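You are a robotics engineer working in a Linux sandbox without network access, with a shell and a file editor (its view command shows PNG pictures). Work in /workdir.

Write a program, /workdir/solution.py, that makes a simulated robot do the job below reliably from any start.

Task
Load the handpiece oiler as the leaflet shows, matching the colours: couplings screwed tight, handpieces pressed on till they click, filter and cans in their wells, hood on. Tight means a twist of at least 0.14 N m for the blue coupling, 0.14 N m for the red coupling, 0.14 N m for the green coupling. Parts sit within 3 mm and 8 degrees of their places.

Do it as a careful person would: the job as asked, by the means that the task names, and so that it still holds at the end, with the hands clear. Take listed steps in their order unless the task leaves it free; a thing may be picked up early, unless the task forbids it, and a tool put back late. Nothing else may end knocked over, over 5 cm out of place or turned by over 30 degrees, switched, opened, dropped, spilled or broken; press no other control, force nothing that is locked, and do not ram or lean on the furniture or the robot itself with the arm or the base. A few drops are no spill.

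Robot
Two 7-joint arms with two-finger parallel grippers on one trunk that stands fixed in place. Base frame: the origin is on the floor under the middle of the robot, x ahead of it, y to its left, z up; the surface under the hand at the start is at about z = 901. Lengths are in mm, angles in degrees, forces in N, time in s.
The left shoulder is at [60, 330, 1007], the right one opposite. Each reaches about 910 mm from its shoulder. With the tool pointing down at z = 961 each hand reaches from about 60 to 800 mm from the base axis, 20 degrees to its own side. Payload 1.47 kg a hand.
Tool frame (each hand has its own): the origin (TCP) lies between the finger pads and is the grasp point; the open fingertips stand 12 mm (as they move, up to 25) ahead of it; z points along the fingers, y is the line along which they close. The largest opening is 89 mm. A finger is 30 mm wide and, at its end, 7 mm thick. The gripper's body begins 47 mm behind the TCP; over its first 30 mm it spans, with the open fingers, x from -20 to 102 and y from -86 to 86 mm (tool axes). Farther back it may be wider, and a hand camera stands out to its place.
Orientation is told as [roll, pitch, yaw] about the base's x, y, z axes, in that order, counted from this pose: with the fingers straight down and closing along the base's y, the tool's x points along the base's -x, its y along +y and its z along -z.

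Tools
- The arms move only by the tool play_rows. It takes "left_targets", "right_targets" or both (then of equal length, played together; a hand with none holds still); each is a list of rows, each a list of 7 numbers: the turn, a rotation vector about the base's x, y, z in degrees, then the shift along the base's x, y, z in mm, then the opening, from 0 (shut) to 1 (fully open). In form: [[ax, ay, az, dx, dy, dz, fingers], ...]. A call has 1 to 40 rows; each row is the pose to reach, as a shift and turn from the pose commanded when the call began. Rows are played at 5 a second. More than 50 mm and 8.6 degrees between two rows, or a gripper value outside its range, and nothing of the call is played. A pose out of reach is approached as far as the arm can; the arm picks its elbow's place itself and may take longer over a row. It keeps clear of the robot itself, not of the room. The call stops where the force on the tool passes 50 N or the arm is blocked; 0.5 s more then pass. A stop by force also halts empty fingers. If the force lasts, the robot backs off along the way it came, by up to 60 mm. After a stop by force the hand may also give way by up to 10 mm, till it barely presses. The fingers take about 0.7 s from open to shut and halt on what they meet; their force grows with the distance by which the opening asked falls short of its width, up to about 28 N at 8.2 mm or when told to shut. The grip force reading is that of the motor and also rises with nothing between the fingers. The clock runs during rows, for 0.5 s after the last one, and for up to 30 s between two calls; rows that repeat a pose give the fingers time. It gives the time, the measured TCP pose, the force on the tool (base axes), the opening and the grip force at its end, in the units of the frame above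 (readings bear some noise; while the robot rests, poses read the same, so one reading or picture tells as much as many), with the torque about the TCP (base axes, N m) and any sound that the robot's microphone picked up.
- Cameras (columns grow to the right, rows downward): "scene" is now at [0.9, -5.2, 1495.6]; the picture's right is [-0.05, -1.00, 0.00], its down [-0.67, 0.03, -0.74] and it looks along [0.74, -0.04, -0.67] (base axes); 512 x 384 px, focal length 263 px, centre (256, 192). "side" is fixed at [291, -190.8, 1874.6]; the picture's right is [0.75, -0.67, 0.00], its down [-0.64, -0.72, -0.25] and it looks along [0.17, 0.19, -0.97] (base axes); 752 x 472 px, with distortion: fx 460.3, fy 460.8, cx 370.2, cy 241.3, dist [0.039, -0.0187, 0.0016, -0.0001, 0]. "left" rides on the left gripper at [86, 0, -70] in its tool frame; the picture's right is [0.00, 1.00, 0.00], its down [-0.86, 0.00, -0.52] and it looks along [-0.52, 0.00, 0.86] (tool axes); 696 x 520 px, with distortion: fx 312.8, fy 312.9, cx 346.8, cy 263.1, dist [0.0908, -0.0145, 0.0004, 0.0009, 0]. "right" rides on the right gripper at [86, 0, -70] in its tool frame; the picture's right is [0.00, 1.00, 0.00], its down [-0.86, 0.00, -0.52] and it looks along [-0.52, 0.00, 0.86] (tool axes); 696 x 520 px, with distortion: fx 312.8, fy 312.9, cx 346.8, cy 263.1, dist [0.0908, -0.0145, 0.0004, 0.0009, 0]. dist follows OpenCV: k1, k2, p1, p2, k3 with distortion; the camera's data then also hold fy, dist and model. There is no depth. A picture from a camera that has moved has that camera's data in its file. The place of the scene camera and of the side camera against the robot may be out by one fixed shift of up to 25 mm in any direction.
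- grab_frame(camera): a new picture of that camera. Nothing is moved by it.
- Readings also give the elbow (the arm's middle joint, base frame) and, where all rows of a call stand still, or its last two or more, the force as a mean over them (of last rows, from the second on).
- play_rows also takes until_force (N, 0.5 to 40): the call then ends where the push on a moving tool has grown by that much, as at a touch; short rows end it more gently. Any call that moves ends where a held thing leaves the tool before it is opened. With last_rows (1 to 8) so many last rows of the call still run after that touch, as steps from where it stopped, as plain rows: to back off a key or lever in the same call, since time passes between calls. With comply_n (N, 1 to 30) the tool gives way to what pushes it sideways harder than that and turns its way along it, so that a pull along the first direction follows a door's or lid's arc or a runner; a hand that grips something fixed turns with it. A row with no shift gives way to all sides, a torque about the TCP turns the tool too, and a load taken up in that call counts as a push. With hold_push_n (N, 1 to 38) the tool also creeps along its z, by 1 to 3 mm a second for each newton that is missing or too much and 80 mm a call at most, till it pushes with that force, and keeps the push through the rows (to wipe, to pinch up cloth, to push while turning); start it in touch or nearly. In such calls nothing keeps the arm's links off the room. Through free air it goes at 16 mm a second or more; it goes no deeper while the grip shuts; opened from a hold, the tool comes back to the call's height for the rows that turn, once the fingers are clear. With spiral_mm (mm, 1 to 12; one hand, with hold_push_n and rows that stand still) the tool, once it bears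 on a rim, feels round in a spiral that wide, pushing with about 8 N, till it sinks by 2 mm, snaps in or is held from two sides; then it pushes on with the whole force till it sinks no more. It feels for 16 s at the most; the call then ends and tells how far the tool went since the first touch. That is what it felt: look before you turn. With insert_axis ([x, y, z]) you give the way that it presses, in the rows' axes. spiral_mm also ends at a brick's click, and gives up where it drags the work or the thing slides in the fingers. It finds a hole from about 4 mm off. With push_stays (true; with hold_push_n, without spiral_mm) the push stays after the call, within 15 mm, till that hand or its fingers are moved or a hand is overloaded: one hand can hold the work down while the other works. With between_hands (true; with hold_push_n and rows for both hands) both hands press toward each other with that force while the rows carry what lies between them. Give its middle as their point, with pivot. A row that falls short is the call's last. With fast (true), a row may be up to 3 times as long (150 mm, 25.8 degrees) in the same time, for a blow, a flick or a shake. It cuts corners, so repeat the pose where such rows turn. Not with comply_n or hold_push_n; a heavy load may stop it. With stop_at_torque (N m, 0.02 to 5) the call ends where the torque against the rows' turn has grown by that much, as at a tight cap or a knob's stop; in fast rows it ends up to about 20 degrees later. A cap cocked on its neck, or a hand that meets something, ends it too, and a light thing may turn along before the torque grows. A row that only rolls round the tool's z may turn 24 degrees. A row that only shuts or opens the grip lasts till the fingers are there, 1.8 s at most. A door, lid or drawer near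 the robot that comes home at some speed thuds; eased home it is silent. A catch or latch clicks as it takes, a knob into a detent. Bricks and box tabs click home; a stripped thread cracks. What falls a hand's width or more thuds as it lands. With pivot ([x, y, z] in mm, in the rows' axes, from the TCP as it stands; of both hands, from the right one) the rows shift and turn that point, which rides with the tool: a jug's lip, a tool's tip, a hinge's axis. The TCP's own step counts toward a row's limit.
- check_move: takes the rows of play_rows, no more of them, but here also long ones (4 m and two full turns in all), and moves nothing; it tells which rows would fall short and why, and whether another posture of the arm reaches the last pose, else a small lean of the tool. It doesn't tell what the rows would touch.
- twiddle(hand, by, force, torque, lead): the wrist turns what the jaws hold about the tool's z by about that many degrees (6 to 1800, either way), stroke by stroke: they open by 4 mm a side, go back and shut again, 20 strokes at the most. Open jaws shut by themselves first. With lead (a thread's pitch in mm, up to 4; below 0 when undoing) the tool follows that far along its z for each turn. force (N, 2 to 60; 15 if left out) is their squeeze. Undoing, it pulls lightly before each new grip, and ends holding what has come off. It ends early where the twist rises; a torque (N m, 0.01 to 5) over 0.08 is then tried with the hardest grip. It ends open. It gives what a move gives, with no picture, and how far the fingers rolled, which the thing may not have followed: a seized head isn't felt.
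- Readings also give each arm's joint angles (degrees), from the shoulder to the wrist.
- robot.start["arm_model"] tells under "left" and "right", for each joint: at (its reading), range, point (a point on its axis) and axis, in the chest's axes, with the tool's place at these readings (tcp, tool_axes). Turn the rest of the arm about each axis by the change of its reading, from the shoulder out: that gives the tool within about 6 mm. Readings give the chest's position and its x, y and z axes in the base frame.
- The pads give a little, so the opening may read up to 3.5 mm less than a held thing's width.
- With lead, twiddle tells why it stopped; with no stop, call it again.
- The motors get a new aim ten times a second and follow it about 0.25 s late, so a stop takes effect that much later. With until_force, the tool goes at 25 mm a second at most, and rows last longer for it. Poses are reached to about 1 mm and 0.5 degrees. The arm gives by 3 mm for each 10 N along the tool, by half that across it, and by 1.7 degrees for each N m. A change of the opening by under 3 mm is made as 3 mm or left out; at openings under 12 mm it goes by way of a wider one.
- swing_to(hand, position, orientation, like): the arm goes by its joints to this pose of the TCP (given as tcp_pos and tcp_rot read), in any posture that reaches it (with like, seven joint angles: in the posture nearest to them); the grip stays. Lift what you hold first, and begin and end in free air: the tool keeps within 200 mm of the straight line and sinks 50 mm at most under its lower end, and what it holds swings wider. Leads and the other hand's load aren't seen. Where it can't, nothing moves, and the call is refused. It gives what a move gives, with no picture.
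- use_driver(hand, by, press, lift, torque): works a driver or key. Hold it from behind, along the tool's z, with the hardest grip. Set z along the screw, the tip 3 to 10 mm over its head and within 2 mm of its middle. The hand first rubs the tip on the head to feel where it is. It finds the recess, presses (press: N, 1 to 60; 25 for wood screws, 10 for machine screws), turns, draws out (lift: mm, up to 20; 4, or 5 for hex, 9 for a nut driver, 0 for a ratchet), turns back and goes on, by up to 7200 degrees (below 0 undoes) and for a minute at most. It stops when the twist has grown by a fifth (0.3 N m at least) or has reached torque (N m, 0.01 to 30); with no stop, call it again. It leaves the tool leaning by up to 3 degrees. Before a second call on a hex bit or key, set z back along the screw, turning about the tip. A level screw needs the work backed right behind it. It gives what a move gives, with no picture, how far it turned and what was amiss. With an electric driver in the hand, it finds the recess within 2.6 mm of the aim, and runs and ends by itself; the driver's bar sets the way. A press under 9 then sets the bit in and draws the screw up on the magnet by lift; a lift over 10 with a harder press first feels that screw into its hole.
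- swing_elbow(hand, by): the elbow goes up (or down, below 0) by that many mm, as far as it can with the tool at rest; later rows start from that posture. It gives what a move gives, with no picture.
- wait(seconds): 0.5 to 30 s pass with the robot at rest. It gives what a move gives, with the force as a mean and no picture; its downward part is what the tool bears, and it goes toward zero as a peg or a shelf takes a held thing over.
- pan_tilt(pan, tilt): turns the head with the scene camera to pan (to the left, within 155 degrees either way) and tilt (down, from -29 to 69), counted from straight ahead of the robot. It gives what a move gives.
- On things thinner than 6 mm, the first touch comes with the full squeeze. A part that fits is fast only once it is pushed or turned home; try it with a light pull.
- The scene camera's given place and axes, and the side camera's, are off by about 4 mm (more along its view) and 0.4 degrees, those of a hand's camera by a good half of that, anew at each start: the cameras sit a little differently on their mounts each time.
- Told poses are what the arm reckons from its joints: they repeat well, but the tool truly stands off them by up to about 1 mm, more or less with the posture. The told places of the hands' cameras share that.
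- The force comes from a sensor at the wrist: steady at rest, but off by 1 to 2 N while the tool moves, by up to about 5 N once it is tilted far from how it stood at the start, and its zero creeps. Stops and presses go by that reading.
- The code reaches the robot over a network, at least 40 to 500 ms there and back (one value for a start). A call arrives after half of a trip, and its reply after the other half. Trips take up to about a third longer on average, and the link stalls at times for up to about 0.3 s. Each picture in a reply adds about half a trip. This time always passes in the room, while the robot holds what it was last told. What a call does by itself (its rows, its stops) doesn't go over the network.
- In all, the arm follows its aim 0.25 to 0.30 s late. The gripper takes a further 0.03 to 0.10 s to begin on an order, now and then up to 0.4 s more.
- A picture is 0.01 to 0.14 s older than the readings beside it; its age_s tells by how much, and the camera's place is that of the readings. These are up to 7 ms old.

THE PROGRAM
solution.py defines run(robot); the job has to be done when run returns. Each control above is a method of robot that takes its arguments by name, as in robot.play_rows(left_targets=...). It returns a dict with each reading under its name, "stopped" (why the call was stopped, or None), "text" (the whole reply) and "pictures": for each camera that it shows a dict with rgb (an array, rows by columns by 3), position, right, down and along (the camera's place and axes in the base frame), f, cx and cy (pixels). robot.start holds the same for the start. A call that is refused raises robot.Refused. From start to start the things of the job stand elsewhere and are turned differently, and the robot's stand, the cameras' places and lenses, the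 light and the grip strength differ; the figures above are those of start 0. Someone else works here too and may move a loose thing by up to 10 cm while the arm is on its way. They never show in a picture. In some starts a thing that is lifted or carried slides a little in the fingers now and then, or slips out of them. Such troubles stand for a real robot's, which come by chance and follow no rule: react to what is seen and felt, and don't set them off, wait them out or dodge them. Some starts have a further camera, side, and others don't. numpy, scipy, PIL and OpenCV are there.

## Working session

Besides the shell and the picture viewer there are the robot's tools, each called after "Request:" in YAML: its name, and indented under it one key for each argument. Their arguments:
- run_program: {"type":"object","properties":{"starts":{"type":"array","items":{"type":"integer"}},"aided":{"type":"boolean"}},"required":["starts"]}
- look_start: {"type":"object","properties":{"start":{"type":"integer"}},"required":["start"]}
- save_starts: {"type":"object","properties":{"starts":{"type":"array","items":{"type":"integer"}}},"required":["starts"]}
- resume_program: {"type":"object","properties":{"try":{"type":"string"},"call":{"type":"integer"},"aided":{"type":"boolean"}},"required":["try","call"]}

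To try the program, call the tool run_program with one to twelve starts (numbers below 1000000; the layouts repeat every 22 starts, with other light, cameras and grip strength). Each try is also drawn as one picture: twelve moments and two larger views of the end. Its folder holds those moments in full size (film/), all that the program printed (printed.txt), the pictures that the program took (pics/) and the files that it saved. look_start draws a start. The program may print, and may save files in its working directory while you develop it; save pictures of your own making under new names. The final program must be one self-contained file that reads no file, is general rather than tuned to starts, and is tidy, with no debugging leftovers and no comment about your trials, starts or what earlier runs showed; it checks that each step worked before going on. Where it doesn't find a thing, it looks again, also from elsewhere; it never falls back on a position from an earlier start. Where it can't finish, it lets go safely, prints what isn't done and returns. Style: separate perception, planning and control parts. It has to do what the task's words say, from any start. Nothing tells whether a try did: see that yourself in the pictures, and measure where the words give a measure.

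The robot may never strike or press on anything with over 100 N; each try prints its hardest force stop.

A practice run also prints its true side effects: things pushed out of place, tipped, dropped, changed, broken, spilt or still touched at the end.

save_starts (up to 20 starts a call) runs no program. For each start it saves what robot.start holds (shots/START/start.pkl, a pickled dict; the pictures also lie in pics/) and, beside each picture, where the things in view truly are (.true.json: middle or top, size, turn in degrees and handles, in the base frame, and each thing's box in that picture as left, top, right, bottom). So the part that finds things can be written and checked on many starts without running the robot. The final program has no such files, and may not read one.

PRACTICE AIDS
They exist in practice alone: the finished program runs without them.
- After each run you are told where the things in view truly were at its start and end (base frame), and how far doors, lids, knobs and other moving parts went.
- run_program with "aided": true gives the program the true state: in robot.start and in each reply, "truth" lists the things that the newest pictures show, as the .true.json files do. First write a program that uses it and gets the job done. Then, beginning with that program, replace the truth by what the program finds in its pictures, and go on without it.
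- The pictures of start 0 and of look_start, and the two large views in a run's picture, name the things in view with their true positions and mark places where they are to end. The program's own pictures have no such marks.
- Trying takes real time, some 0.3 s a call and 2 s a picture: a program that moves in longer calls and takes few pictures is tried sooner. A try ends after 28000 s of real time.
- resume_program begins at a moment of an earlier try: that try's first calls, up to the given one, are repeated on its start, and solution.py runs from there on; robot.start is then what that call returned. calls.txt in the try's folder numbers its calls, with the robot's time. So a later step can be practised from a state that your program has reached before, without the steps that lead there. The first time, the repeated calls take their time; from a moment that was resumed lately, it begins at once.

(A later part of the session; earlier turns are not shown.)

```bash
cd /workdir && cat src/c_view.py src/d_calib.py src/e_find.py
```

```text
# ======================================================================================
# Perception
# ======================================================================================

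# Hue, its spread, and the least and greatest saturation.
HUES = {"red": (0, 14, 0.40, 2), "yellow": (45, 12, 0.45, 2), "green": (140, 20, 0.34, 2),
        "teal": (187, 14, 0.21, 0.62), "blue": (220, 11, 0.42, 2), "purple": (275, 18, 0.28, 2),
        "cream": (33, 22, 0.065, 0.3)}


def ramp(value, low, high):
    return np.clip((value - low) / (high - low), 0, 1)


class View:
    """One picture with its camera."""

    def __init__(self, picture):
        self.told = self.camera = Pose(picture["position"], axes_along(picture["along"], picture["right"]))
        self.focal = np.array([picture["f"], picture.get("fy", picture["f"])])
        self.centre = np.array([picture["cx"], picture["cy"]])
        self.lens = np.array(picture.get("dist", np.zeros(5)), float)
        self.rgb = self._balanced(cv2.GaussianBlur(np.asarray(picture["rgb"], np.float32), (0, 0), 0.6))
        self.hsv = cv2.cvtColor(cv2.GaussianBlur(self.rgb, (0, 0), 0.6), cv2.COLOR_RGB2HSV)
        self.grey = self.rgb.mean(2)
        self.size = np.array(self.rgb.shape[1::-1])
        self.open = np.ones(self.rgb.shape[:2], np.float32)
        self._shares = {}

    @staticmethod
    def _balanced(rgb):
        """Takes out the colour cast, judged by the bright, greyish parts of the picture."""
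        sample = rgb[::6, ::6].reshape(-1, 3) + 1
        light = sample.mean(1)
        tint = sample / light[:, None]
        plain = (np.ptp(tint, axis=1) < 0.4) & (sample.max(1) < 250) & (light >= np.median(light))
        return rgb / np.median(tint[plain], 0).astype(np.float32) if plain.sum() > 200 else rgb

    def pixels(self, rays):
        """Pixels of points given in the camera's own frame."""
        x, y = np.moveaxis(np.clip(rays[..., :2] / np.maximum(rays[..., 2:], 1e-3), -1.9, 1.9), -1, 0)
        k1, k2, p1, p2, k3 = self.lens
        r2 = np.minimum(x * x + y * y, 3.6)
        gain = 1 + r2 * (k1 + r2 * (k2 + r2 * k3))
        bent = np.stack([x * gain + 2 * p1 * x * y + p2 * (r2 + 2 * x * x),
                         y * gain + p1 * (r2 + 2 * y * y) + 2 * p2 * x * y], -1)
        return bent * self.focal + self.centre

    def project(self, points):
        return self.pixels(self.camera.local(points))

    def rays(self, pixels):
        K = np.array([[self.focal[0], 0, self.centre[0]], [0, self.focal[1], self.centre[1]], [0, 0, 1]])
        flat = cv2.undistortPoints(np.asarray(pixels, float).reshape(-1, 1, 2), K, self.lens)[:, 0]
        return unit(np.column_stack([flat, np.ones(len(flat))]) @ self.camera.R.T)

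    def on_level(self, pixels, z):
        rays = self.rays(pixels)
        return self.camera.p + rays * ((z - self.camera.p[2]) / np.minimum(rays[:, 2:], -1e-3))

    def share(self, colour):
        """How surely each pixel has this colour, from 0 to 1."""
        if colour not in self._shares:
            hue, spread, least, most = HUES[colour]
            h, s, v = cv2.split(self.hsv)
            self._shares[colour] = (ramp(np.abs(wrap(h - hue)), spread + 6, spread - 2) * ramp(s * v, 3, 8)
                                    * ramp(s, 0.78 * least, 1.22 * least) * ramp(s, most, 0.8 * most)).astype(np.float32)
        return self._shares[colour]

    def ride_on(self, tool, mount, gap):
        """Makes this a hand camera's view: sets its true place and blanks out the hand."""
        self.camera = tool @ mount
        self.open[:] = 1
        for box in finger_boxes(gap) + [Box("white", (-22, -86, -62), (22, 86, -47))]:
            self.paint(self.open, tool.at(box.corners()), 0, 3)

    def paint(self, image, corners, value, grown=0):
        """Fills the outline of a convex solid."""
        seen = self.camera.local(corners)
        if (seen[:, 2] > 5).all():
            hull = cv2.convexHull(np.round(self.pixels(seen)).astype(np.int32))
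            cv2.fillConvexPoly(image, hull, float(value))
            if grown:
                cv2.polylines(image, [hull], True, float(value), 2 * grown)

    def past(self, things, colour):
        """For each pixel, how far one sees past these things; 0 where they show the same colour."""
        depth = np.full(self.open.shape, 1e4, np.float32)
        solids = [(norm(t.pose.at(s.middle) - self.camera.p), t.pose.at(s.corners(16)), s.colour)
                  for t in things for s in t.solids if s.colour != "clear"]
        for distance, corners, _ in sorted(solids, key=lambda s: -s[0]):
            self.paint(depth, corners, distance)
        for _, corners, own in solids:
            if own == colour:
                self.paint(depth, corners, 0, 2)
        return depth * self.open


def sample(image, pixels, outside=0.0):
    """Values of a picture at pixels of any array shape."""
    pixels = np.asarray(pixels, np.float32)
    flat = pixels.reshape(-1, 2)
    grid = np.resize(flat, (len(flat) // 1024 + 1, 1024, 2))
    values = cv2.remap(image, grid, None, cv2.INTER_LINEAR, borderValue=(outside,) * 3)
    return values.reshape(-1, *image.shape[2:])[:len(flat)].reshape(pixels.shape[:-1] + image.shape[2:])


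def outline(view, pose, corners, spacing=3.0):
    """Points (in the thing's frame) along the outline of a convex solid, and the outline's normals in the picture."""
    seen = view.camera.local(pose.at(corners))
    flat = (seen[:, :2] / np.maximum(seen[:, 2:], 20) * view.focal).astype(np.float32)
    order = cv2.convexHull(flat, returnPoints=False)[:, 0]
    loop = np.append(order, order[0])
    sides = np.diff(flat[loop], axis=0)
    run = np.append(0, np.cumsum(np.linalg.norm(sides, axis=1)))
    count = int(np.clip(run[-1] / spacing, 12, 90))
    at = (np.arange(count) + 0.5) / count * run[-1]
    points = np.column_stack([np.interp(at, run, c) for c in corners[loop].T])
    along = unit(sides[np.clip(np.searchsorted(run, at) - 1, 0, len(sides) - 1)])
    return points, np.column_stack([along[:, 1], -along[:, 0]])


def peak_of(steps, strength, merit):
    """Per row: where the strength peaks, to a fraction of a step, at the peak of most merit; and that merit."""
    peaks = (strength >= np.roll(strength, 1, 1)) & (strength >= np.roll(strength, -1, 1))
    peaks[:, :2] = peaks[:, -2:] = False
    best = np.clip((merit * peaks).argmax(1), 2, len(steps) - 3)
    rows = np.arange(len(best))
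    before, here, after = (strength[rows, best + k] for k in (-2, 0, 2))
    shift = np.clip((after - before) / np.maximum(2 * here - before - after, 1e-6), -1.5, 1.5)
    return steps[best] + shift * (steps[1] - steps[0]), (merit * peaks)[rows, best]


def colour_edges(view, pixels, normals, colour, reach):
    """Along each normal: how far off the border of the colour lies, and whether there is one."""
    steps = np.arange(-reach - 2, reach + 2.01, 0.5)
    line = pixels[:, None] + steps[:, None] * normals[:, None]
    share = sample(view.share(colour), line)
    strength = np.linalg.norm(ndimage.gaussian_filter1d(sample(view.rgb, line), 1.0, axis=1, order=1), axis=2)
    fall = np.zeros_like(share)
    fall[:, 4:-4] = np.maximum(share[:, :-8] - share[:, 8:], 0)
    offset, merit = peak_of(steps, strength, fall ** 2 * np.sqrt(strength) * np.exp(-0.5 * (steps / reach) ** 2))
    return offset, (merit > 0.25) & ((line > 1) & (line < view.size - 2)).all((1, 2))


NOMINAL_MOUNT = Pose([85.7, 0, -70.2], axes_along([-0.5167, 0, 0.8562], Y))
FINGER_EDGES = (((14.55, 47.3, 10.89), (14.55, 50.8, 10.89), 5), ((14.55, 51.81, 9), (14.55, 51.81, -4), 12),
                ((14.55, 52.72, -9), (14.55, 52.72, -26), 12), ((10, 44.01, 10.61), (-10, 44.01, 10.61), 14),
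                ((-14.34, 44.01, 7), (-14.34, 44.01, -22), 16), ((14.52, 44.01, 6), (14.52, 44.01, -22), 8),
                ((-10, 44.01, -26.35), (10, 44.01, -26.35), 8))


def find_mount(views):
    """Where a hand's camera truly sits in the tool frame, from the edges of the open fingers in its pictures.

    Gives the mount and the median misfit in pixels.
    """
    points = np.vstack([np.linspace(a, b, n) * [1, side, 1] for side in (-1, 1) for a, b, n in FINGER_EDGES])
    along = np.vstack([np.tile(unit(np.subtract(b, a)), (n, 1)) for _ in (-1, 1) for a, b, n in FINGER_EDGES])

    def mount(change):
        return NOMINAL_MOUNT.turned(change[3:]).shifted(change[:3])

    def project(p, change=np.zeros(6)):
        return views[0].pixels(mount(change).local(p))

    pixels = project(points)
    normals = unit(project(points + along) - pixels)[:, ::-1] * [1, -1]
    steps = np.arange(-30, 30.1, 0.5)
    line = pixels[:, None] + steps[:, None] * normals[:, None]
    strength = np.mean([np.linalg.norm(ndimage.gaussian_filter1d(sample(v.rgb, line), 1.0, axis=1, order=1),
                                       axis=2) ** 0.5 for v in views], 0)
    shifts = np.array(list(itertools.product(np.arange(-7.2, 7.3, 0.45), repeat=3)))
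    shifts = shifts[np.linalg.norm(shifts, axis=1) < 8.5]
    merits = []
    for some in np.array_split(shifts, 20):
        offsets = ((project(points - some[:, None]) - pixels) * normals).sum(-1)
        index = np.clip(np.round((offsets - steps[0]) * 2).astype(int), 0, len(steps) - 1)
        merits.append(strength[np.arange(len(points)), index].mean(1))
    change = np.append(shifts[np.concatenate(merits).argmax()], np.zeros(3))
    for _ in range(2):
        near = ((project(points, change) - pixels) * normals).sum(1)
        found, _ = peak_of(steps, strength, strength * np.exp(-0.5 * ((steps - near[:, None]) / 1.5) ** 2))
        fit = least_squares(lambda c: np.append(((project(points, c) - pixels) * normals).sum(1) - found, c[3:] * 6),
                            change, loss="soft_l1", f_scale=0.3)
        change = fit.x
    return mount(change), float(np.median(np.abs(fit.fun)))


def fit_outlines(sights, solids, place, spreads, reaches, opaque=()):
    """Moves a model until the outlines of its coloured solids lie on the colour borders in all views.

    sights are pairs of a view and its depth map, place(change) gives pose and scale, and spreads tell how large
    each change may be expected. Gives pose, scale and the share of the visible outline that fits.
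    """
    spreads = np.array(spreads, float)
    change, fitting = np.zeros(len(spreads)), 0.0
    for reach in reaches:
        pose, scale = place(change)
        matches, visible = [], 0
        for (view, depth), solid in itertools.product(sights, solids):
            points, normals = outline(view, pose, scale * solid.corners())
            pixels = view.project(pose.at(points))
            seen = sample(depth, pixels) > np.linalg.norm(pose.at(points) - view.camera.p, axis=1)
            seen &= ~hidden(points, pose.local(view.camera.p), [s for s in opaque if s is not solid], 0.6)
            offsets, found = colour_edges(view, pixels, normals, solid.colour, reach)
            visible += seen.sum()
            found &= seen
            if found.any():
                matches.append((view, points[found] / scale, normals[found], (pixels + offsets[:, None] * normals)[found]))
        if not matches:
            break

        def misfit(c):
            at, size = place(c)
            return np.concatenate([((v.project(at.at(size * p)) - edge) * n).sum(1) for v, p, n, edge in matches])

        def cost(c):
            off = misfit(c) / (0.2 * reach)
            return np.append(0.5 * np.sign(off) * np.sqrt(np.log1p(off ** 2)), c / spreads)

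        change = least_squares(cost, change, x_scale=spreads, max_nfev=12).x
        fitting = (np.abs(misfit(change)) < 1.3).sum() / max(visible, 12)
    return *place(change), float(fitting)


def hidden(points, eye, solids, depth=0.0):
    """Which points lie behind one of the solids as seen from the eye, all in one frame."""
    if not solids:
        return np.zeros(points.shape[:-1], bool)
    along = np.array([2, 5, 9, 14, 20, 28, 38, 50, 65, 80, 95.0])
    way = points[..., None, :] + along[:, None] * unit(eye - points)[..., None, :]
    return np.any([(s.distance(way) < -depth).any(-1) for s in solids], 0)


def agreement(sights, solids, places, axes, opaque=()):
    """For many poses: how well the solids are filled with their colours, and free of them just outside (0 to 1)."""
    round_about = np.linspace(0, 2 * np.pi, 10, endpoint=False)
    scores = []
    for solid in solids:
        others = [s for s in opaque if s is not solid]
        corners = solid.corners(12) - solid.middle
        middles = places + axes @ solid.middle
        total, weight = np.zeros(len(places)), np.zeros(len(places))
        for view, depth in sights:
            pixels = view.project(middles)
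            if not ((pixels > -30) & (pixels < view.size + 30)).all(1).any():
                continue
            eye = np.einsum("nij,ni->nj", axes, view.camera.p - places)
            sight = unit(eye - solid.middle)
            across = unit(np.cross(sight, UP + 1e-3 * X))
            outward = (np.cos(round_about)[:, None] * across[:, None]
                       + np.sin(round_about)[:, None] * np.cross(sight, across)[:, None])
            rim = corners[(outward @ corners.T).argmax(2)]
            rim, outward = (np.concatenate([a, (a + np.roll(a, 1, 1)) / 2], 1) for a in (rim, outward))
            distance = np.linalg.norm(middles - view.camera.p, axis=1)
            margin = 1.5 + 1.8 * distance / view.focal[0]
            points = solid.middle + np.concatenate([0.75 * rim, rim + margin[:, None, None] * outward], 1)
            pixels = view.project(places[:, None] + points @ axes.transpose(0, 2, 1))
            seen = sample(depth, pixels) > distance[:, None]
            seen[:, :20] &= ~hidden(points[:, :20], eye[:, None], others)
            share = sample(view.share(solid.colour), pixels) * seen
            inside, outside = (share[:, k].sum(1) / np.maximum(seen[:, k].sum(1), 1) for k in (np.s_[:20], np.s_[20:]))
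            total += seen[:, :20].mean(1) * (inside - outside)
            weight += seen[:, :20].mean(1)
        scores.append(total / (weight + 0.12))
    return np.mean(scores, 0)


def blobs(view, colour, depth):
    """Middles and areas of the patches of a colour."""
    mask = ((view.share(colour) > 0.5) & (depth > 0)).astype(np.uint8)
    _, _, stats, middles = cv2.connectedComponentsWithStats(cv2.morphologyEx(mask, cv2.MORPH_OPEN, np.ones((2, 2))))
    keep = np.flatnonzero(stats[1:, cv2.CC_STAT_AREA] >= 8) + 1
    keep = keep[np.argsort(-stats[keep, cv2.CC_STAT_AREA])][:25]
    return middles[keep] - 0.5, stats[keep, cv2.CC_STAT_AREA]


def stacked(poses):
    return np.array([p.p for p in poses]), np.array([p.R for p in poses])


def fit_oiler(views, pose, scale, spreads, reaches, things=()):
    def place(c):
        return pose.turned(c[3] * UP).shifted(c[:3]), scale + c[4]

    return fit_outlines([(v, v.past(things, None)) for v in views], OILER_MARKS, place, spreads, reaches)


def find_oiler(views, surface_z):
    """The oiler's pose and scale, from its row of blue, red and green discs and its wells; or None."""
    sights = [(v, v.past([], None)) for v in views]
    z = surface_z + BOARD_THICKNESS
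    poses = []
    for view, depth in sights:
        spots = {c: blobs(view, c, depth)[0][:5] for c in STUD_Y}
        for first, second in itertools.combinations([c for c in STUD_Y if len(spots[c])], 2):
            for a, b in itertools.product(*(view.on_level(spots[c], z + PLATE_Z) for c in (first, second))):
                if abs(norm(a - b) / (STUD_Y[first] - STUD_Y[second]) - 1) < 0.2:
                    R = turn((azimuth(a - b) - 90) * UP)
                    poses.append(Pose(a - R @ [STUD_X, STUD_Y[first], PLATE_Z], R))
    if not poses:
        return None
    order = np.argsort(-agreement(sights, OILER_MARKS, *stacked(poses)))
    for index in order[:3]:
        pose, scale, fitting = fit_oiler(views, poses[index], 1.0, (10, 10, 10, 5, 0.1), (12, 8, 4, 3))
        if fitting > 0.4:
            return pose, scale
    return None


def resting_axes(part):
    """The ways in which a part can stand or lie, each with the height of its key solid over the surface."""
    lying = [axes_along(heading(a), UP) for a in range(0, 360, 20)]
    standing = [turn(a * UP) for a in range(-90, 90, 15)] if part.kind == "hood" else [np.eye(3)]
    if part.kind == "filter":
        standing.append(turn(180 * X))
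    lowest = part.skin() if part.kind != "handpiece" else part.solids[1].corners()
    return [(R, ((part.key.middle - lowest) @ R[2]).max()) for R in standing + lying]


def turned_over(part, pose):
    """The pose with the key solid in the same place but the other way round."""
    return pose.turned(180 * pose.x, pose.at(part.key.middle))


def top_evidence(sights, part, pose):
    """How much the pictures speak for a can's label or a coupling's ringed spigot being where this pose has them."""
    total = 0.0
    for view, depth in sights:
        eye = pose.local(view.camera.p)
        facing = unit(level(eye))
        if part.kind == "can":
            heights = np.linspace(0.66, 0.76, 4) * part.key.high
            band = np.array([[part.key.radius * heading(azimuth(facing) + a) + z * UP for z in heights]
                             for a in range(-60, 61, 15)])
        else:
            spigot = part.solids[1]
            band = np.array([[spigot.radius * heading(azimuth(facing) + a) + z * UP
                              for z in np.linspace(spigot.low + 2, spigot.high - 1, 20)] for a in (-50, -25, 0, 25, 50)])
        pixels = view.project(pose.at(band))
        seen = sample(depth, pixels) > norm(eye)
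        colour = sample(view.share(part.colour), pixels)
        if part.kind == "can":
            total += ((1 - colour) * seen).mean()
        else:
            light = np.log(sample(view.grey, pixels) + 20)
            plain = seen & (colour < 0.3)
            ripple = np.abs(light[:, 2:-2] - (light[:, :-4] + light[:, 4:]) / 2)
            total += (np.minimum(ripple, 0.25) * plain[:, :-4] * plain[:, 4:]).mean()
    return total


def coloured(part):
    return [s for s in part.solids if s.colour in HUES]


def opaque(part):
    return [s for s in part.solids if s.colour != "clear"]


def refine_part(sights, part, pose, reaches=(6, 4, 3)):
    """Fits a resting part's pose to its outline; gives the pose and the share of the outline that fits."""
    centre = pose.at(part.key.middle)
    lying = abs(pose.z[2]) < 0.8
    tip_axis = unit(np.cross(pose.z, UP)) if lying else np.zeros(3)

    def place(c):
        return pose.turned(c[4] * tip_axis, centre).turned(c[3] * UP, centre).shifted(c[:3]), 1.0

    may_turn = 20 if lying or part.kind == "hood" else 1e-3
    fitted, _, fitting = fit_outlines(sights, coloured(part), place, (5, 5, 4, may_turn, 8), reaches, opaque(part))
    return fitted, fitting


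def find_part(views, part, others, levels, allowed):
    """The pose of a resting part in these views and how sure it is (0 to 1); the pose is None if it isn't seen.

    levels are the heights of the surfaces on which it may rest, and allowed(points) tells where it may be.
    """
    sights = [(v, v.past(others, part.colour)) for v in views]
    ways = resting_axes(part)
    size = norm(np.ptp(part.key.corners(), axis=0))
    spots = {}
    for view, depth in sights:
        middles, areas = blobs(view, part.colour, depth)
        for height, z in itertools.product({round(h) for _, h in ways} if len(areas) else (), levels):
            points = view.on_level(middles, z + height)
            filled = areas * (view.camera.local(points)[:, 2] / view.focal[0] / size) ** 2
            for point in points[(filled > 0.015) & (filled < 1.0) & allowed(points)]:
                spots.setdefault((height, *np.round(point / 6)), point)
    tries = [Pose(point - R @ part.key.middle, R) for (height, *_), point in spots.items()
             for R, h in ways if round(h) == height]
    if not tries:
        return None, 0.0

    def rated(poses):
        return agreement(sights, coloured(part), *stacked(poses), opaque(part))

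    best = []
    for index in np.argsort(-rated(tries))[:60]:
        pose = tries[index]
        if len(best) < 4 and all(norm(pose.at(part.key.middle) - b.at(part.key.middle)) > size / 2
                                 or abs(pose.z @ b.z) < 0.85 for b in best):
            best.append(pose)
    fits = [refine_part(sights, part, pose, (size / 5, 5, 3)) for pose in best]
    merits = (rated([pose for pose, _ in fits]) + [fitting for _, fitting in fits]) / 2
    pose = fits[merits.argmax()][0]
    if part.kind in ("coupling", "can") and abs(pose.z[2]) < 0.8:
        pose = max(pose, turned_over(part, pose), key=lambda p: top_evidence(sights, part, p))
    return pose, float(merits.max())
```

```bash
cd /workdir && cat src/p_kin.py dev/mk.sh dev/base1.py dev/data.py dev/t_find.py dev/mont.py
```

```text
class Arm:
    """Kinematics of one arm, from the model that the robot tells."""

    REACH_WEIGHT = 250.0

    def __init__(self, model, chest):
        self.zero = np.array(model["at"], float)
        self.low, self.high = np.array(model["range"], float).T
        self.points = chest.at(model["point"])
        self.axes = unit(np.array(model["axis"], float) @ chest.R.T)
        x, _, z = np.array(model["tool_axes"], float) @ chest.R.T
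        self.tool = Pose(chest.at(model["tcp"]), axes_along(z, x))
        self.shoulder = self.points[0]
        self.skew = np.array([np.cross(np.eye(3), a) for a in self.axes])
        self.skew2 = self.skew @ self.skew

    def forward(self, q):
        """For postures (n, 7): the joints' points and axes, and the tool's place and axes."""
        angles = np.radians(np.atleast_2d(q) - self.zero)
        n = len(angles)
        turns = (np.eye(3) + np.sin(angles)[..., None, None] * self.skew
                 + (1 - np.cos(angles))[..., None, None] * self.skew2)
        R, t = np.tile(np.eye(3), (n, 1, 1)), np.zeros((n, 3))
        points, axes = np.empty((n, 7, 3)), np.empty((n, 7, 3))
        for i in range(7):
            points[:, i] = R @ self.points[i] + t
            axes[:, i] = R @ self.axes[i]
            R = R @ turns[:, i]
            t = points[:, i] - R @ self.points[i]
        return points, axes, R @ self.tool.p + t, R @ self.tool.R

    def pose(self, q):
        _, _, p, R = self.forward(q)
        return Pose(p[0], R[0])

    def _linearised(self, q, goal_p, goal_R):
        points, axes, p, R = self.forward(q)
        J = np.concatenate([np.cross(axes, p[:, None] - points) / self.REACH_WEIGHT, axes], 2).transpose(0, 2, 1)
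        twist = Rotation.from_matrix(goal_R @ R.transpose(0, 2, 1)).as_rotvec()
        return J, np.concatenate([(goal_p - p) / self.REACH_WEIGHT, twist], 1)

    def track(self, q, goal_p, goal_R, steps=6, elbow_up=0.0):
        """Postures that reach the goals with the least joint travel from q, and how easy each is.

        The ease is below 0 where a goal is missed, and grows with the distance from limits and singular postures.
        """
        q = np.array(q, float)
        for step in range(steps):
            J, error = self._linearised(q, goal_p, goal_R)
            error *= np.minimum(1, 0.45 / np.maximum(np.linalg.norm(error, axis=1, keepdims=True), 1e-9))
            wish = np.zeros_like(q)
            if step < steps - 4:
                wish[:, 2] = -elbow_up * np.radians(q[:, 2])
            gram = J @ J.transpose(0, 2, 1) + 2e-3 * np.eye(6)
            rest = error[..., None] - J @ wish[..., None]
            q += np.degrees(wish + (J.transpose(0, 2, 1) @ np.linalg.solve(gram, rest))[..., 0])
        return q, self.ease(q, goal_p, goal_R)

    def ease(self, q, goal_p, goal_R):
        J, error = self._linearised(q, goal_p, goal_R)
        agility = np.sqrt(np.maximum(np.linalg.eigvalsh(J @ J.transpose(0, 2, 1))[:, 0], 0))
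        room = np.minimum(q - self.low, self.high - q).min(1)
        ease = np.minimum((agility - 0.09) / 0.15, (room - 6) / 25)
        return np.where(np.linalg.norm(error, axis=1) < 0.006, np.minimum(ease, 1), -1.0)

    def solve(self, goal_p, goal_R):
        """Elbow-up postures for the goals, and their ease."""
        goal_p, goal_R = np.atleast_2d(goal_p), np.reshape(goal_R, (-1, 3, 3))
        wrist = goal_p - 247 * goal_R[:, :, 2] - self.shoulder
        q = np.tile([0.0, 10.0, 0.0, 80.0, 0.0, 90.0, 0.0], (len(goal_p), 1))
        q[:, 0] = np.sign(self.axes[0, 2]) * np.degrees(np.arctan2(wrist[:, 1], wrist[:, 0]))
        _, axes, _, R = self.forward(q)
        rest = Rotation.from_matrix(goal_R @ R.transpose(0, 2, 1)).as_quat()
        q[:, 6] = wrap(np.degrees(2 * np.arctan2((rest[:, :3] * axes[:, 6]).sum(1), rest[:, 3])))
        q, _ = self.track(q, goal_p, goal_R, steps=16, elbow_up=0.5)
        q[:, 6] = wrap(q[:, 6])
        return q, self.ease(q, goal_p, goal_R)


cd /workdir; cat src/a_geom.py src/b_shapes.py src/c_view.py src/d_calib.py src/e_find.py src/p_kin.py > tmp/lib.py
import pickle
_p=print
def print(*a):
    with open('log.txt','a') as f: _p(*a,file=f)
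np.set_printoptions(precision=1,suppress=True,linewidth=170)
CAM=np.array([86.,0,-70]); ALONG=np.array([-0.518,0,0.8554])
class B:
    def __init__(s,robot):
        s.r=robot; s.last=d=robot.start; s.open={'left':1,'right':1}
        chest=Pose(d['chest position'],np.array(d['chest axes']).T)
        s.arm={h:Arm(d['arm_model'][h],chest) for h in('left','right')}
        s.T={}; s.log=[]; s.upd(d)
    def upd(s,r):
        for t in r.get('truth') or []:
            if 'size' in t: s.T[t['name']]=t
    def pose(s,h): return Pose(s.last[h+'_tcp_pos'],tool_axes(s.last[h+'_tcp_rot']))
    def say(s,h,what):
        l=s.last; print('%.1f'%l['time'],h[0],what,'at',l[h+'_tcp_pos'],l[h+'_tcp_rot'],'F',l[h+'_force'],l[h+'_wrist_torque'],'gap',l[h+'_finger_gap'],l[h+'_gripper_force'],l['stopped'] or '',{k:v for k,v in l.items() if not k.startswith(('left','right','chest','head','time','text','stopped','truth','pictures'))} or '')
    def move(s,h,P,step=40,ang=8,o=None,hold=0,**k):
        C=s.pose(h)
        if o is not None: s.open[h]=o
        d=P.p-C.p; rv=turn_of(P.R@C.R.T)
        n=max(1,int(np.ceil(max(norm(d)/step,norm(rv)/ang))))
        rows=[list(rv*i/n)+list(d*i/n)+[s.open[h]] for i in range(1,n+1)]
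        return s.rows(h,rows+[rows[-1]]*hold,**k)
    def rows(s,h,rows,**k):
        s.last=s.r.play_rows(**{h+'_targets':[[float(v) for v in r] for r in rows]},**k); s.say(h,'rows'); return s.last
    def swing(s,h,P):
        q,e=s.arm[h].solve(P.p,P.R)
        if e[0]<0: print('no ik',h,P.p); return False
        try: s.last=s.r.swing_to(hand=h,position=P.p.tolist(),orientation=tool_angles(P.R).tolist(),like=q[0].tolist())
        except s.r.Refused as x: print('refused',x); return False
        C=s.pose(h)
        print('%.1f'%s.last['time'],h,'swing err',C.p-P.p,'%.2f'%C.angle_to(P),np.array(s.last[h+'_joint angles'])-q[0],s.last['stopped'] or '')
        return True
    def grab(s,h,tag=''):
        r=s.r.grab_frame(camera=h); s.upd(r)
        s.log.append(dict(tag=tag,cam=h,truth=dict(s.T),last={k:v for k,v in s.last.items() if k not in('pictures','text','truth')}))
        pickle.dump(s.log,open('log.pkl','wb'))
        return r
    def look(s,target,dist,az,lean,tag,hands=('left','right'),minz=0):
        R=tool_down(az,lean)
        while True:
            P=Pose(np.array(target)-R@ALONG*dist-R@CAM,R)
            if P.p[2]>=minz: break
            dist+=5
        h=max(hands,key=lambda h:s.arm[h].solve(P.p,P.R)[1][0]-norm(P.p-s.arm[h].shoulder)/1000)
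        if s.swing(h,P): s.grab(h,tag)
        return h
def park(sg): return Pose([300,sg*520,1200],tool_down(sg*35,10))
class C(B):
    def view(s,h,tag=''):
        v=View(s.grab(h,tag)['pictures'][h])
        if h in s.mount: v.ride_on(v.told@s.told[h].inv(),s.mount[h],s.last[h+'_finger_gap'])
        return v
    def setup(s):
        st=s.r.start; s.mount={}; s.V=[]
        s.told={h:s.pose(h).inv()@View(st['pictures'][h]).told for h in s.arm}
        for h,sg in(('left',1),('right',-1)): s.swing(h,park(sg))
        for h,sg in(('left',1),('right',-1)):
            V=[]
            for x,y,l in((400,330,45),(400,70,45),(540,70,35),(540,330,35)):
                s.swing(h,Pose([x,sg*y,1170],tool_down(0,l))); V.append(s.view(h,'survey'))
            s.swing(h,park(sg)); s.mount[h]=find_mount(V)[0]
            for v in V: v.ride_on(v.told@s.told[h].inv(),s.mount[h],88.8)
            s.V+=V
        s.O,s.sc=find_oiler(s.V,901); print('oiler',s.O.p,azimuth(s.O.x),s.sc)
        s.oiler=Thing('oiler','oiler',[x.scaled(s.sc) for x in OILER_MARKS+OILER_BODY],s.O); known=[s.oiler]
        s.P={p.name:p for p in make_parts(s.sc)}
        for part in sorted(s.P.values(),key=lambda p:['can','hood','coupling','handpiece','filter'].index(p.kind)):
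            part.pose,m=find_part(s.V,part,known,[s.O.p[2]-4],lambda p:s.O.local(p)[:,0]<230); known.append(part); print(part.name,part.pose.p,m)
    def exact(s,h,P,**k):
        s.move(h,P,**k)
        for i in range(3):
            C=s.pose(h); print('   err',np.round((C.p-P.p)*100),'%.2f'%C.angle_to(P))
            if norm(C.p-P.p)<.25 and C.angle_to(P)<.15: break
            s.move(h,P)
    def grip(s,h,gap,n=2):
        s.open[h]=gap/88.8; return s.rows(h,[[0]*6+[s.open[h]]]*n)
    def refit(s,h,part):
        v=s.view(h,part.name); others=[s.oiler]+[p for p in s.P.values() if p is not part]
        part.pose,f=refine_part([(w,w.past(others,part.colour)) for w in [v]+s.V[4:]],part,part.pose); print('refit',part.pose.p,f)
import pickle,glob,json,cv2,numpy as np,os
RUNS=sorted(glob.glob('/workdir/runs/00[56]_start*'),key=lambda s:int(s.split('start')[1]))
def load(run):
    if not str(run).startswith('/'): run=[r for r in RUNS if r.endswith(f'start{run}')][0]
    log=pickle.load(open(run+'/log.pkl','rb'))
    fs=[f for f in sorted(glob.glob(run+'/pics/*.png')) if not os.path.basename(f).startswith('000')]
    assert len(fs)==len(log),(len(fs),len(log))
    for e,f in zip(log,fs):
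        p=json.load(open(f[:-4]+'.json')); p['rgb']=cv2.imread(f)[:,:,::-1].copy(); e['pic']=p; e['file']=f
    return log
def calibrated(s,lib):
    L=load(s); st=pickle.load(open(f"/workdir/shots/{s}/start.pkl",'rb'))
    for e in L: e['view']=lib.View(e['pic'])
    for h in('left','right'):
        told=lib.Pose(st[h+'_tcp_pos'],lib.tool_axes(st[h+'_tcp_rot'])).inv()@lib.View(st['pictures'][h]).told
        m,err=lib.find_mount([e['view'] for e in L if e['cam']==h and e['tag']=='survey'])
        for e in L:
            if e['cam']==h:
                e['tool']=e['view'].told@told.inv(); e['view'].camera=e['tool']@m; e['mount']=(m,err)
                if hasattr(e['view'],'ride_on'): e['view'].ride_on(e['tool'],m,88.8)
    return L
STARTS=[int(r.split('start')[1]) for r in RUNS]
import sys,time; sys.path[:0]=['dev','tmp']
from data import *
import lib
from lib import *
np.set_printoptions(precision=1,suppress=True,linewidth=170)
for s in [int(a) for a in sys.argv[1:]] or STARTS:
    L=calibrated(s,lib); T=L[-1]['truth']; t0=time.time()
    V=[e['view'] for e in L if e['tag']=='survey']
    O,sc=find_oiler(V,901); o=T['handpiece oiler']
    oiler=Thing('oiler','oiler',[x.scaled(sc) for x in OILER_MARKS+OILER_BODY],O)
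    lf=T['leaflet']
    out=[f"{s} oiler {O.p-(o['centre'][:2]+[o['foot_top_z'][0]])} {azimuth(O.x)-o['yaw']-90:.1f} {sc*204-o['size'][0]:.1f} leaf {O.local(lf['centre'])} {lf['yaw']-o['yaw']} {lf['size']}"]
    known=[oiler]
    def allowed(p):
        l=O.local(p); return (l[:,0]>-420)&(l[:,0]<230)&(abs(l[:,1])<520)
    parts=make_parts(sc)
    for part in sorted(parts,key=lambda p:['can','hood','coupling','handpiece','filter'].index(p.kind)):
        pose,m=find_part(V,part,known,[O.p[2]-4],allowed); t=T[part.name]
        if pose is None: out.append('\n  '+part.name+' NONE'); continue
        part.pose=pose; known.append(part)
        err=pose.at([3.5*(part.kind=='handpiece'),0,part.height/2])-t['centre']
        if norm(err)>2.5 or m<0.55 or abs(angle_between(pose.z,UP)-t['tilt'])>6: out.append(f"\n  {part.name} {m:.2f} {err} tilt {angle_between(pose.z,UP):.0f}/{t['tilt']}")
    print(*out,'%.0fs'%(time.time()-t0),flush=True)
import cv2,sys,numpy as np,glob,os
# mont.py dir cols scale [flip] ids...
d=sys.argv[1]; cols=int(sys.argv[2]); sc=float(sys.argv[3]); ids=sys.argv[4:]
flip=False;crop=None
if ids and ids[0]=='flip': flip=True; ids=ids[1:]
if ids and ids[0].startswith('crop='): crop=[int(v) for v in ids[0][5:].split(',')]; ids=ids[1:]
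d=glob.glob(f'/workdir/runs/{d}*')[0]
fs=[]
for i in ids or ['']: fs+=sorted(glob.glob(f'{d}/pics/{i}*.png'))
ims=[]
for f in fs:
    im=cv2.imread(f)
    c=np.zeros((520,696,3),np.uint8); im=im[:520,:696]; c[:im.shape[0],:im.shape[1]]=im
    if flip: c=c[::-1,::-1].copy()
    if crop: c=c[crop[1]:crop[3],crop[0]:crop[2]]
    c=cv2.resize(c,None,fx=sc,fy=sc,interpolation=cv2.INTER_CUBIC if sc>1 else cv2.INTER_AREA)
    cv2.putText(c,os.path.basename(f)[:-4],(5,16),0,0.5,(0,0,255),1); ims.append(c)
while len(ims)%cols: ims.append(np.zeros_like(ims[0]))
cv2.imwrite('/workdir/tmp/m.png',np.vstack([np.hstack(ims[i:i+cols]) for i in range(0,len(ims),cols)]))
```

View /workdir/start0/pics/000_side.png

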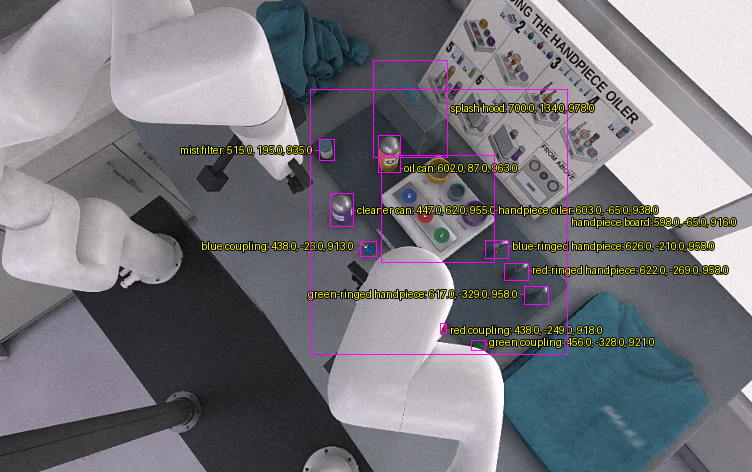

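```bash
cd /workdir && sed -n '/^def run/,$p' solution.py; ls runs/007_start0 runs/007_start0/pics | head -100; python dev/mont.py 007_start0 2 1 029_left 033_left 036_left 010
```

```text
def run(robot):
    b=C(robot); b.setup(); O,sc=b.O,b.sc; h='right'
    b.swing('right',Pose([400,-120,1130],tool_down(0,0)))
    b.look([420,-120,1230],260,-90,95,'gripper',['left'])
    b.grip('right',30)
    b.swing('right',Pose([400,-120,1130],tool_down(-90,0))); b.grab('left','gripper')
    b.swing('right',Pose([400,-120,1130],tool_down(0,0))); b.grab('left','gripper')
    b.swing('left',park(1)); b.grip('right',88.8)
    for az in(-120,0,120):
        b.swing(h,Pose(O.at([-30,-20,170]),tool_down(20+az,0))); b.last=robot.wait(seconds=.5); v=b.view(h,'spin')
        o,_,f=fit_oiler([v],O,sc,(5,5,5,2,1e-5),(6,3,3)); print('spin',az,(o.p-O.p)*100,f)
    c=b.P['red coupling']; R=tool_down(10,0); tip=fingertip(24)
    b.swing(h,Pose(c.pose.p+UP*(tip+60),R)); b.grip(h,55); b.refit(h,c)
    b.exact(h,Pose(c.pose.p+UP*(tip+3),R)); b.grip(h,0); b.move(h,b.pose(h).shifted(UP*110)); b.view(h,'held')
    S=(O@c.seat).p; R=tool_down(0,0)
    b.swing(h,Pose(S+UP*(tip+3+40),R)); b.exact(h,Pose(S+UP*(tip+3+18),R)); b.view(h,'over')
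    b.move(h,Pose(S+UP*(tip+3),R),step=1.5,until_force=4); print(b.last['text']); print('base over plate',b.pose(h).p-S-UP*(tip+3))
    b.last=robot.wait(seconds=.5); b.say(h,'wait'); b.view(h,'on')
    for i in range(5):
        b.last=robot.twiddle(hand=h,by=720,force=20,torque=0.2,lead=1.5); b.say(h,'twiddle'); print(b.last['text'][-500:]); print('base over plate',b.pose(h).p-S-UP*(tip+3))
        b.view(h,'tw'); print(b.T['red coupling'])
        if b.last['stopped']: break
    b.grip(h,50); b.move(h,b.pose(h).shifted(UP*130)); b.view(h,'after'); print(b.T['red coupling'])
    p=b.P['red-ringed handpiece']; tip=fingertip(19); R=tool_down(azimuth(O.x),0)
    b.swing(h,Pose(p.pose.p+UP*(tip+110),R)); b.refit(h,p); b.grip(h,45)
    b.exact(h,Pose(p.pose.p+UP*(tip+27),R)); b.view(h,'at'); b.grip(h,0)
    for i in range(4): b.move(h,b.pose(h).shifted(UP*5),step=2)
    b.move(h,b.pose(h).shifted(UP*95)); b.view(h,'held')
    S=(O@p.seat).p
    b.swing(h,Pose(S+UP*(tip+27+55),R)); b.exact(h,Pose(S+UP*(tip+27+25),R)); b.view(h,'over')
    for f in(4,8,12,12):
        b.move(h,Pose(S+UP*(tip+27-14),R),step=1.5,until_force=f); print('base over seat',b.pose(h).p-S-UP*(tip+27)); print(b.last['text'][-300:])
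        if 'click' in b.last['text']: break
    b.view(h,'on'); print(b.T[p.name])
    b.grip(h,45); b.move(h,b.pose(h).shifted(UP*85)); b.view(h,'after'); print(b.T[p.name])
runs/007_start0:
calls.txt
film
film.png
log.pkl
log.txt
pics
printed.txt
solution.py

runs/007_start0/pics:
000_left.json
000_left.png
000_right.json
000_right.png
000_scene.json
000_scene.png
000_side.json
000_side.png
005_left.json
005_left.png
007_left.json
007_left.png
010_left.json
010_left.png
012_left.json
012_left.png
016_right.json
016_right.png
019_right.json
019_right.png
021_right.json
021_right.png
024_right.json
024_right.png
029_left.json
029_left.png
033_left.json
033_left.png
036_left.json
036_left.png
042_right.json
042_right.png
046_right.json
046_right.png
050_right.json
050_right.png
054_right.json
054_right.png
062_right.json
062_right.png
069_right.json
069_right.png
073_right.json
073_right.png
076_right.json
076_right.png
079_right.json
079_right.png
082_right.json
082_right.png
084_right.json
084_right.png
091_right.json
091_right.png
098_right.json
098_right.png
105_right.json
105_right.png
111_right.json
111_right.png
114_right.json
114_right.png
```

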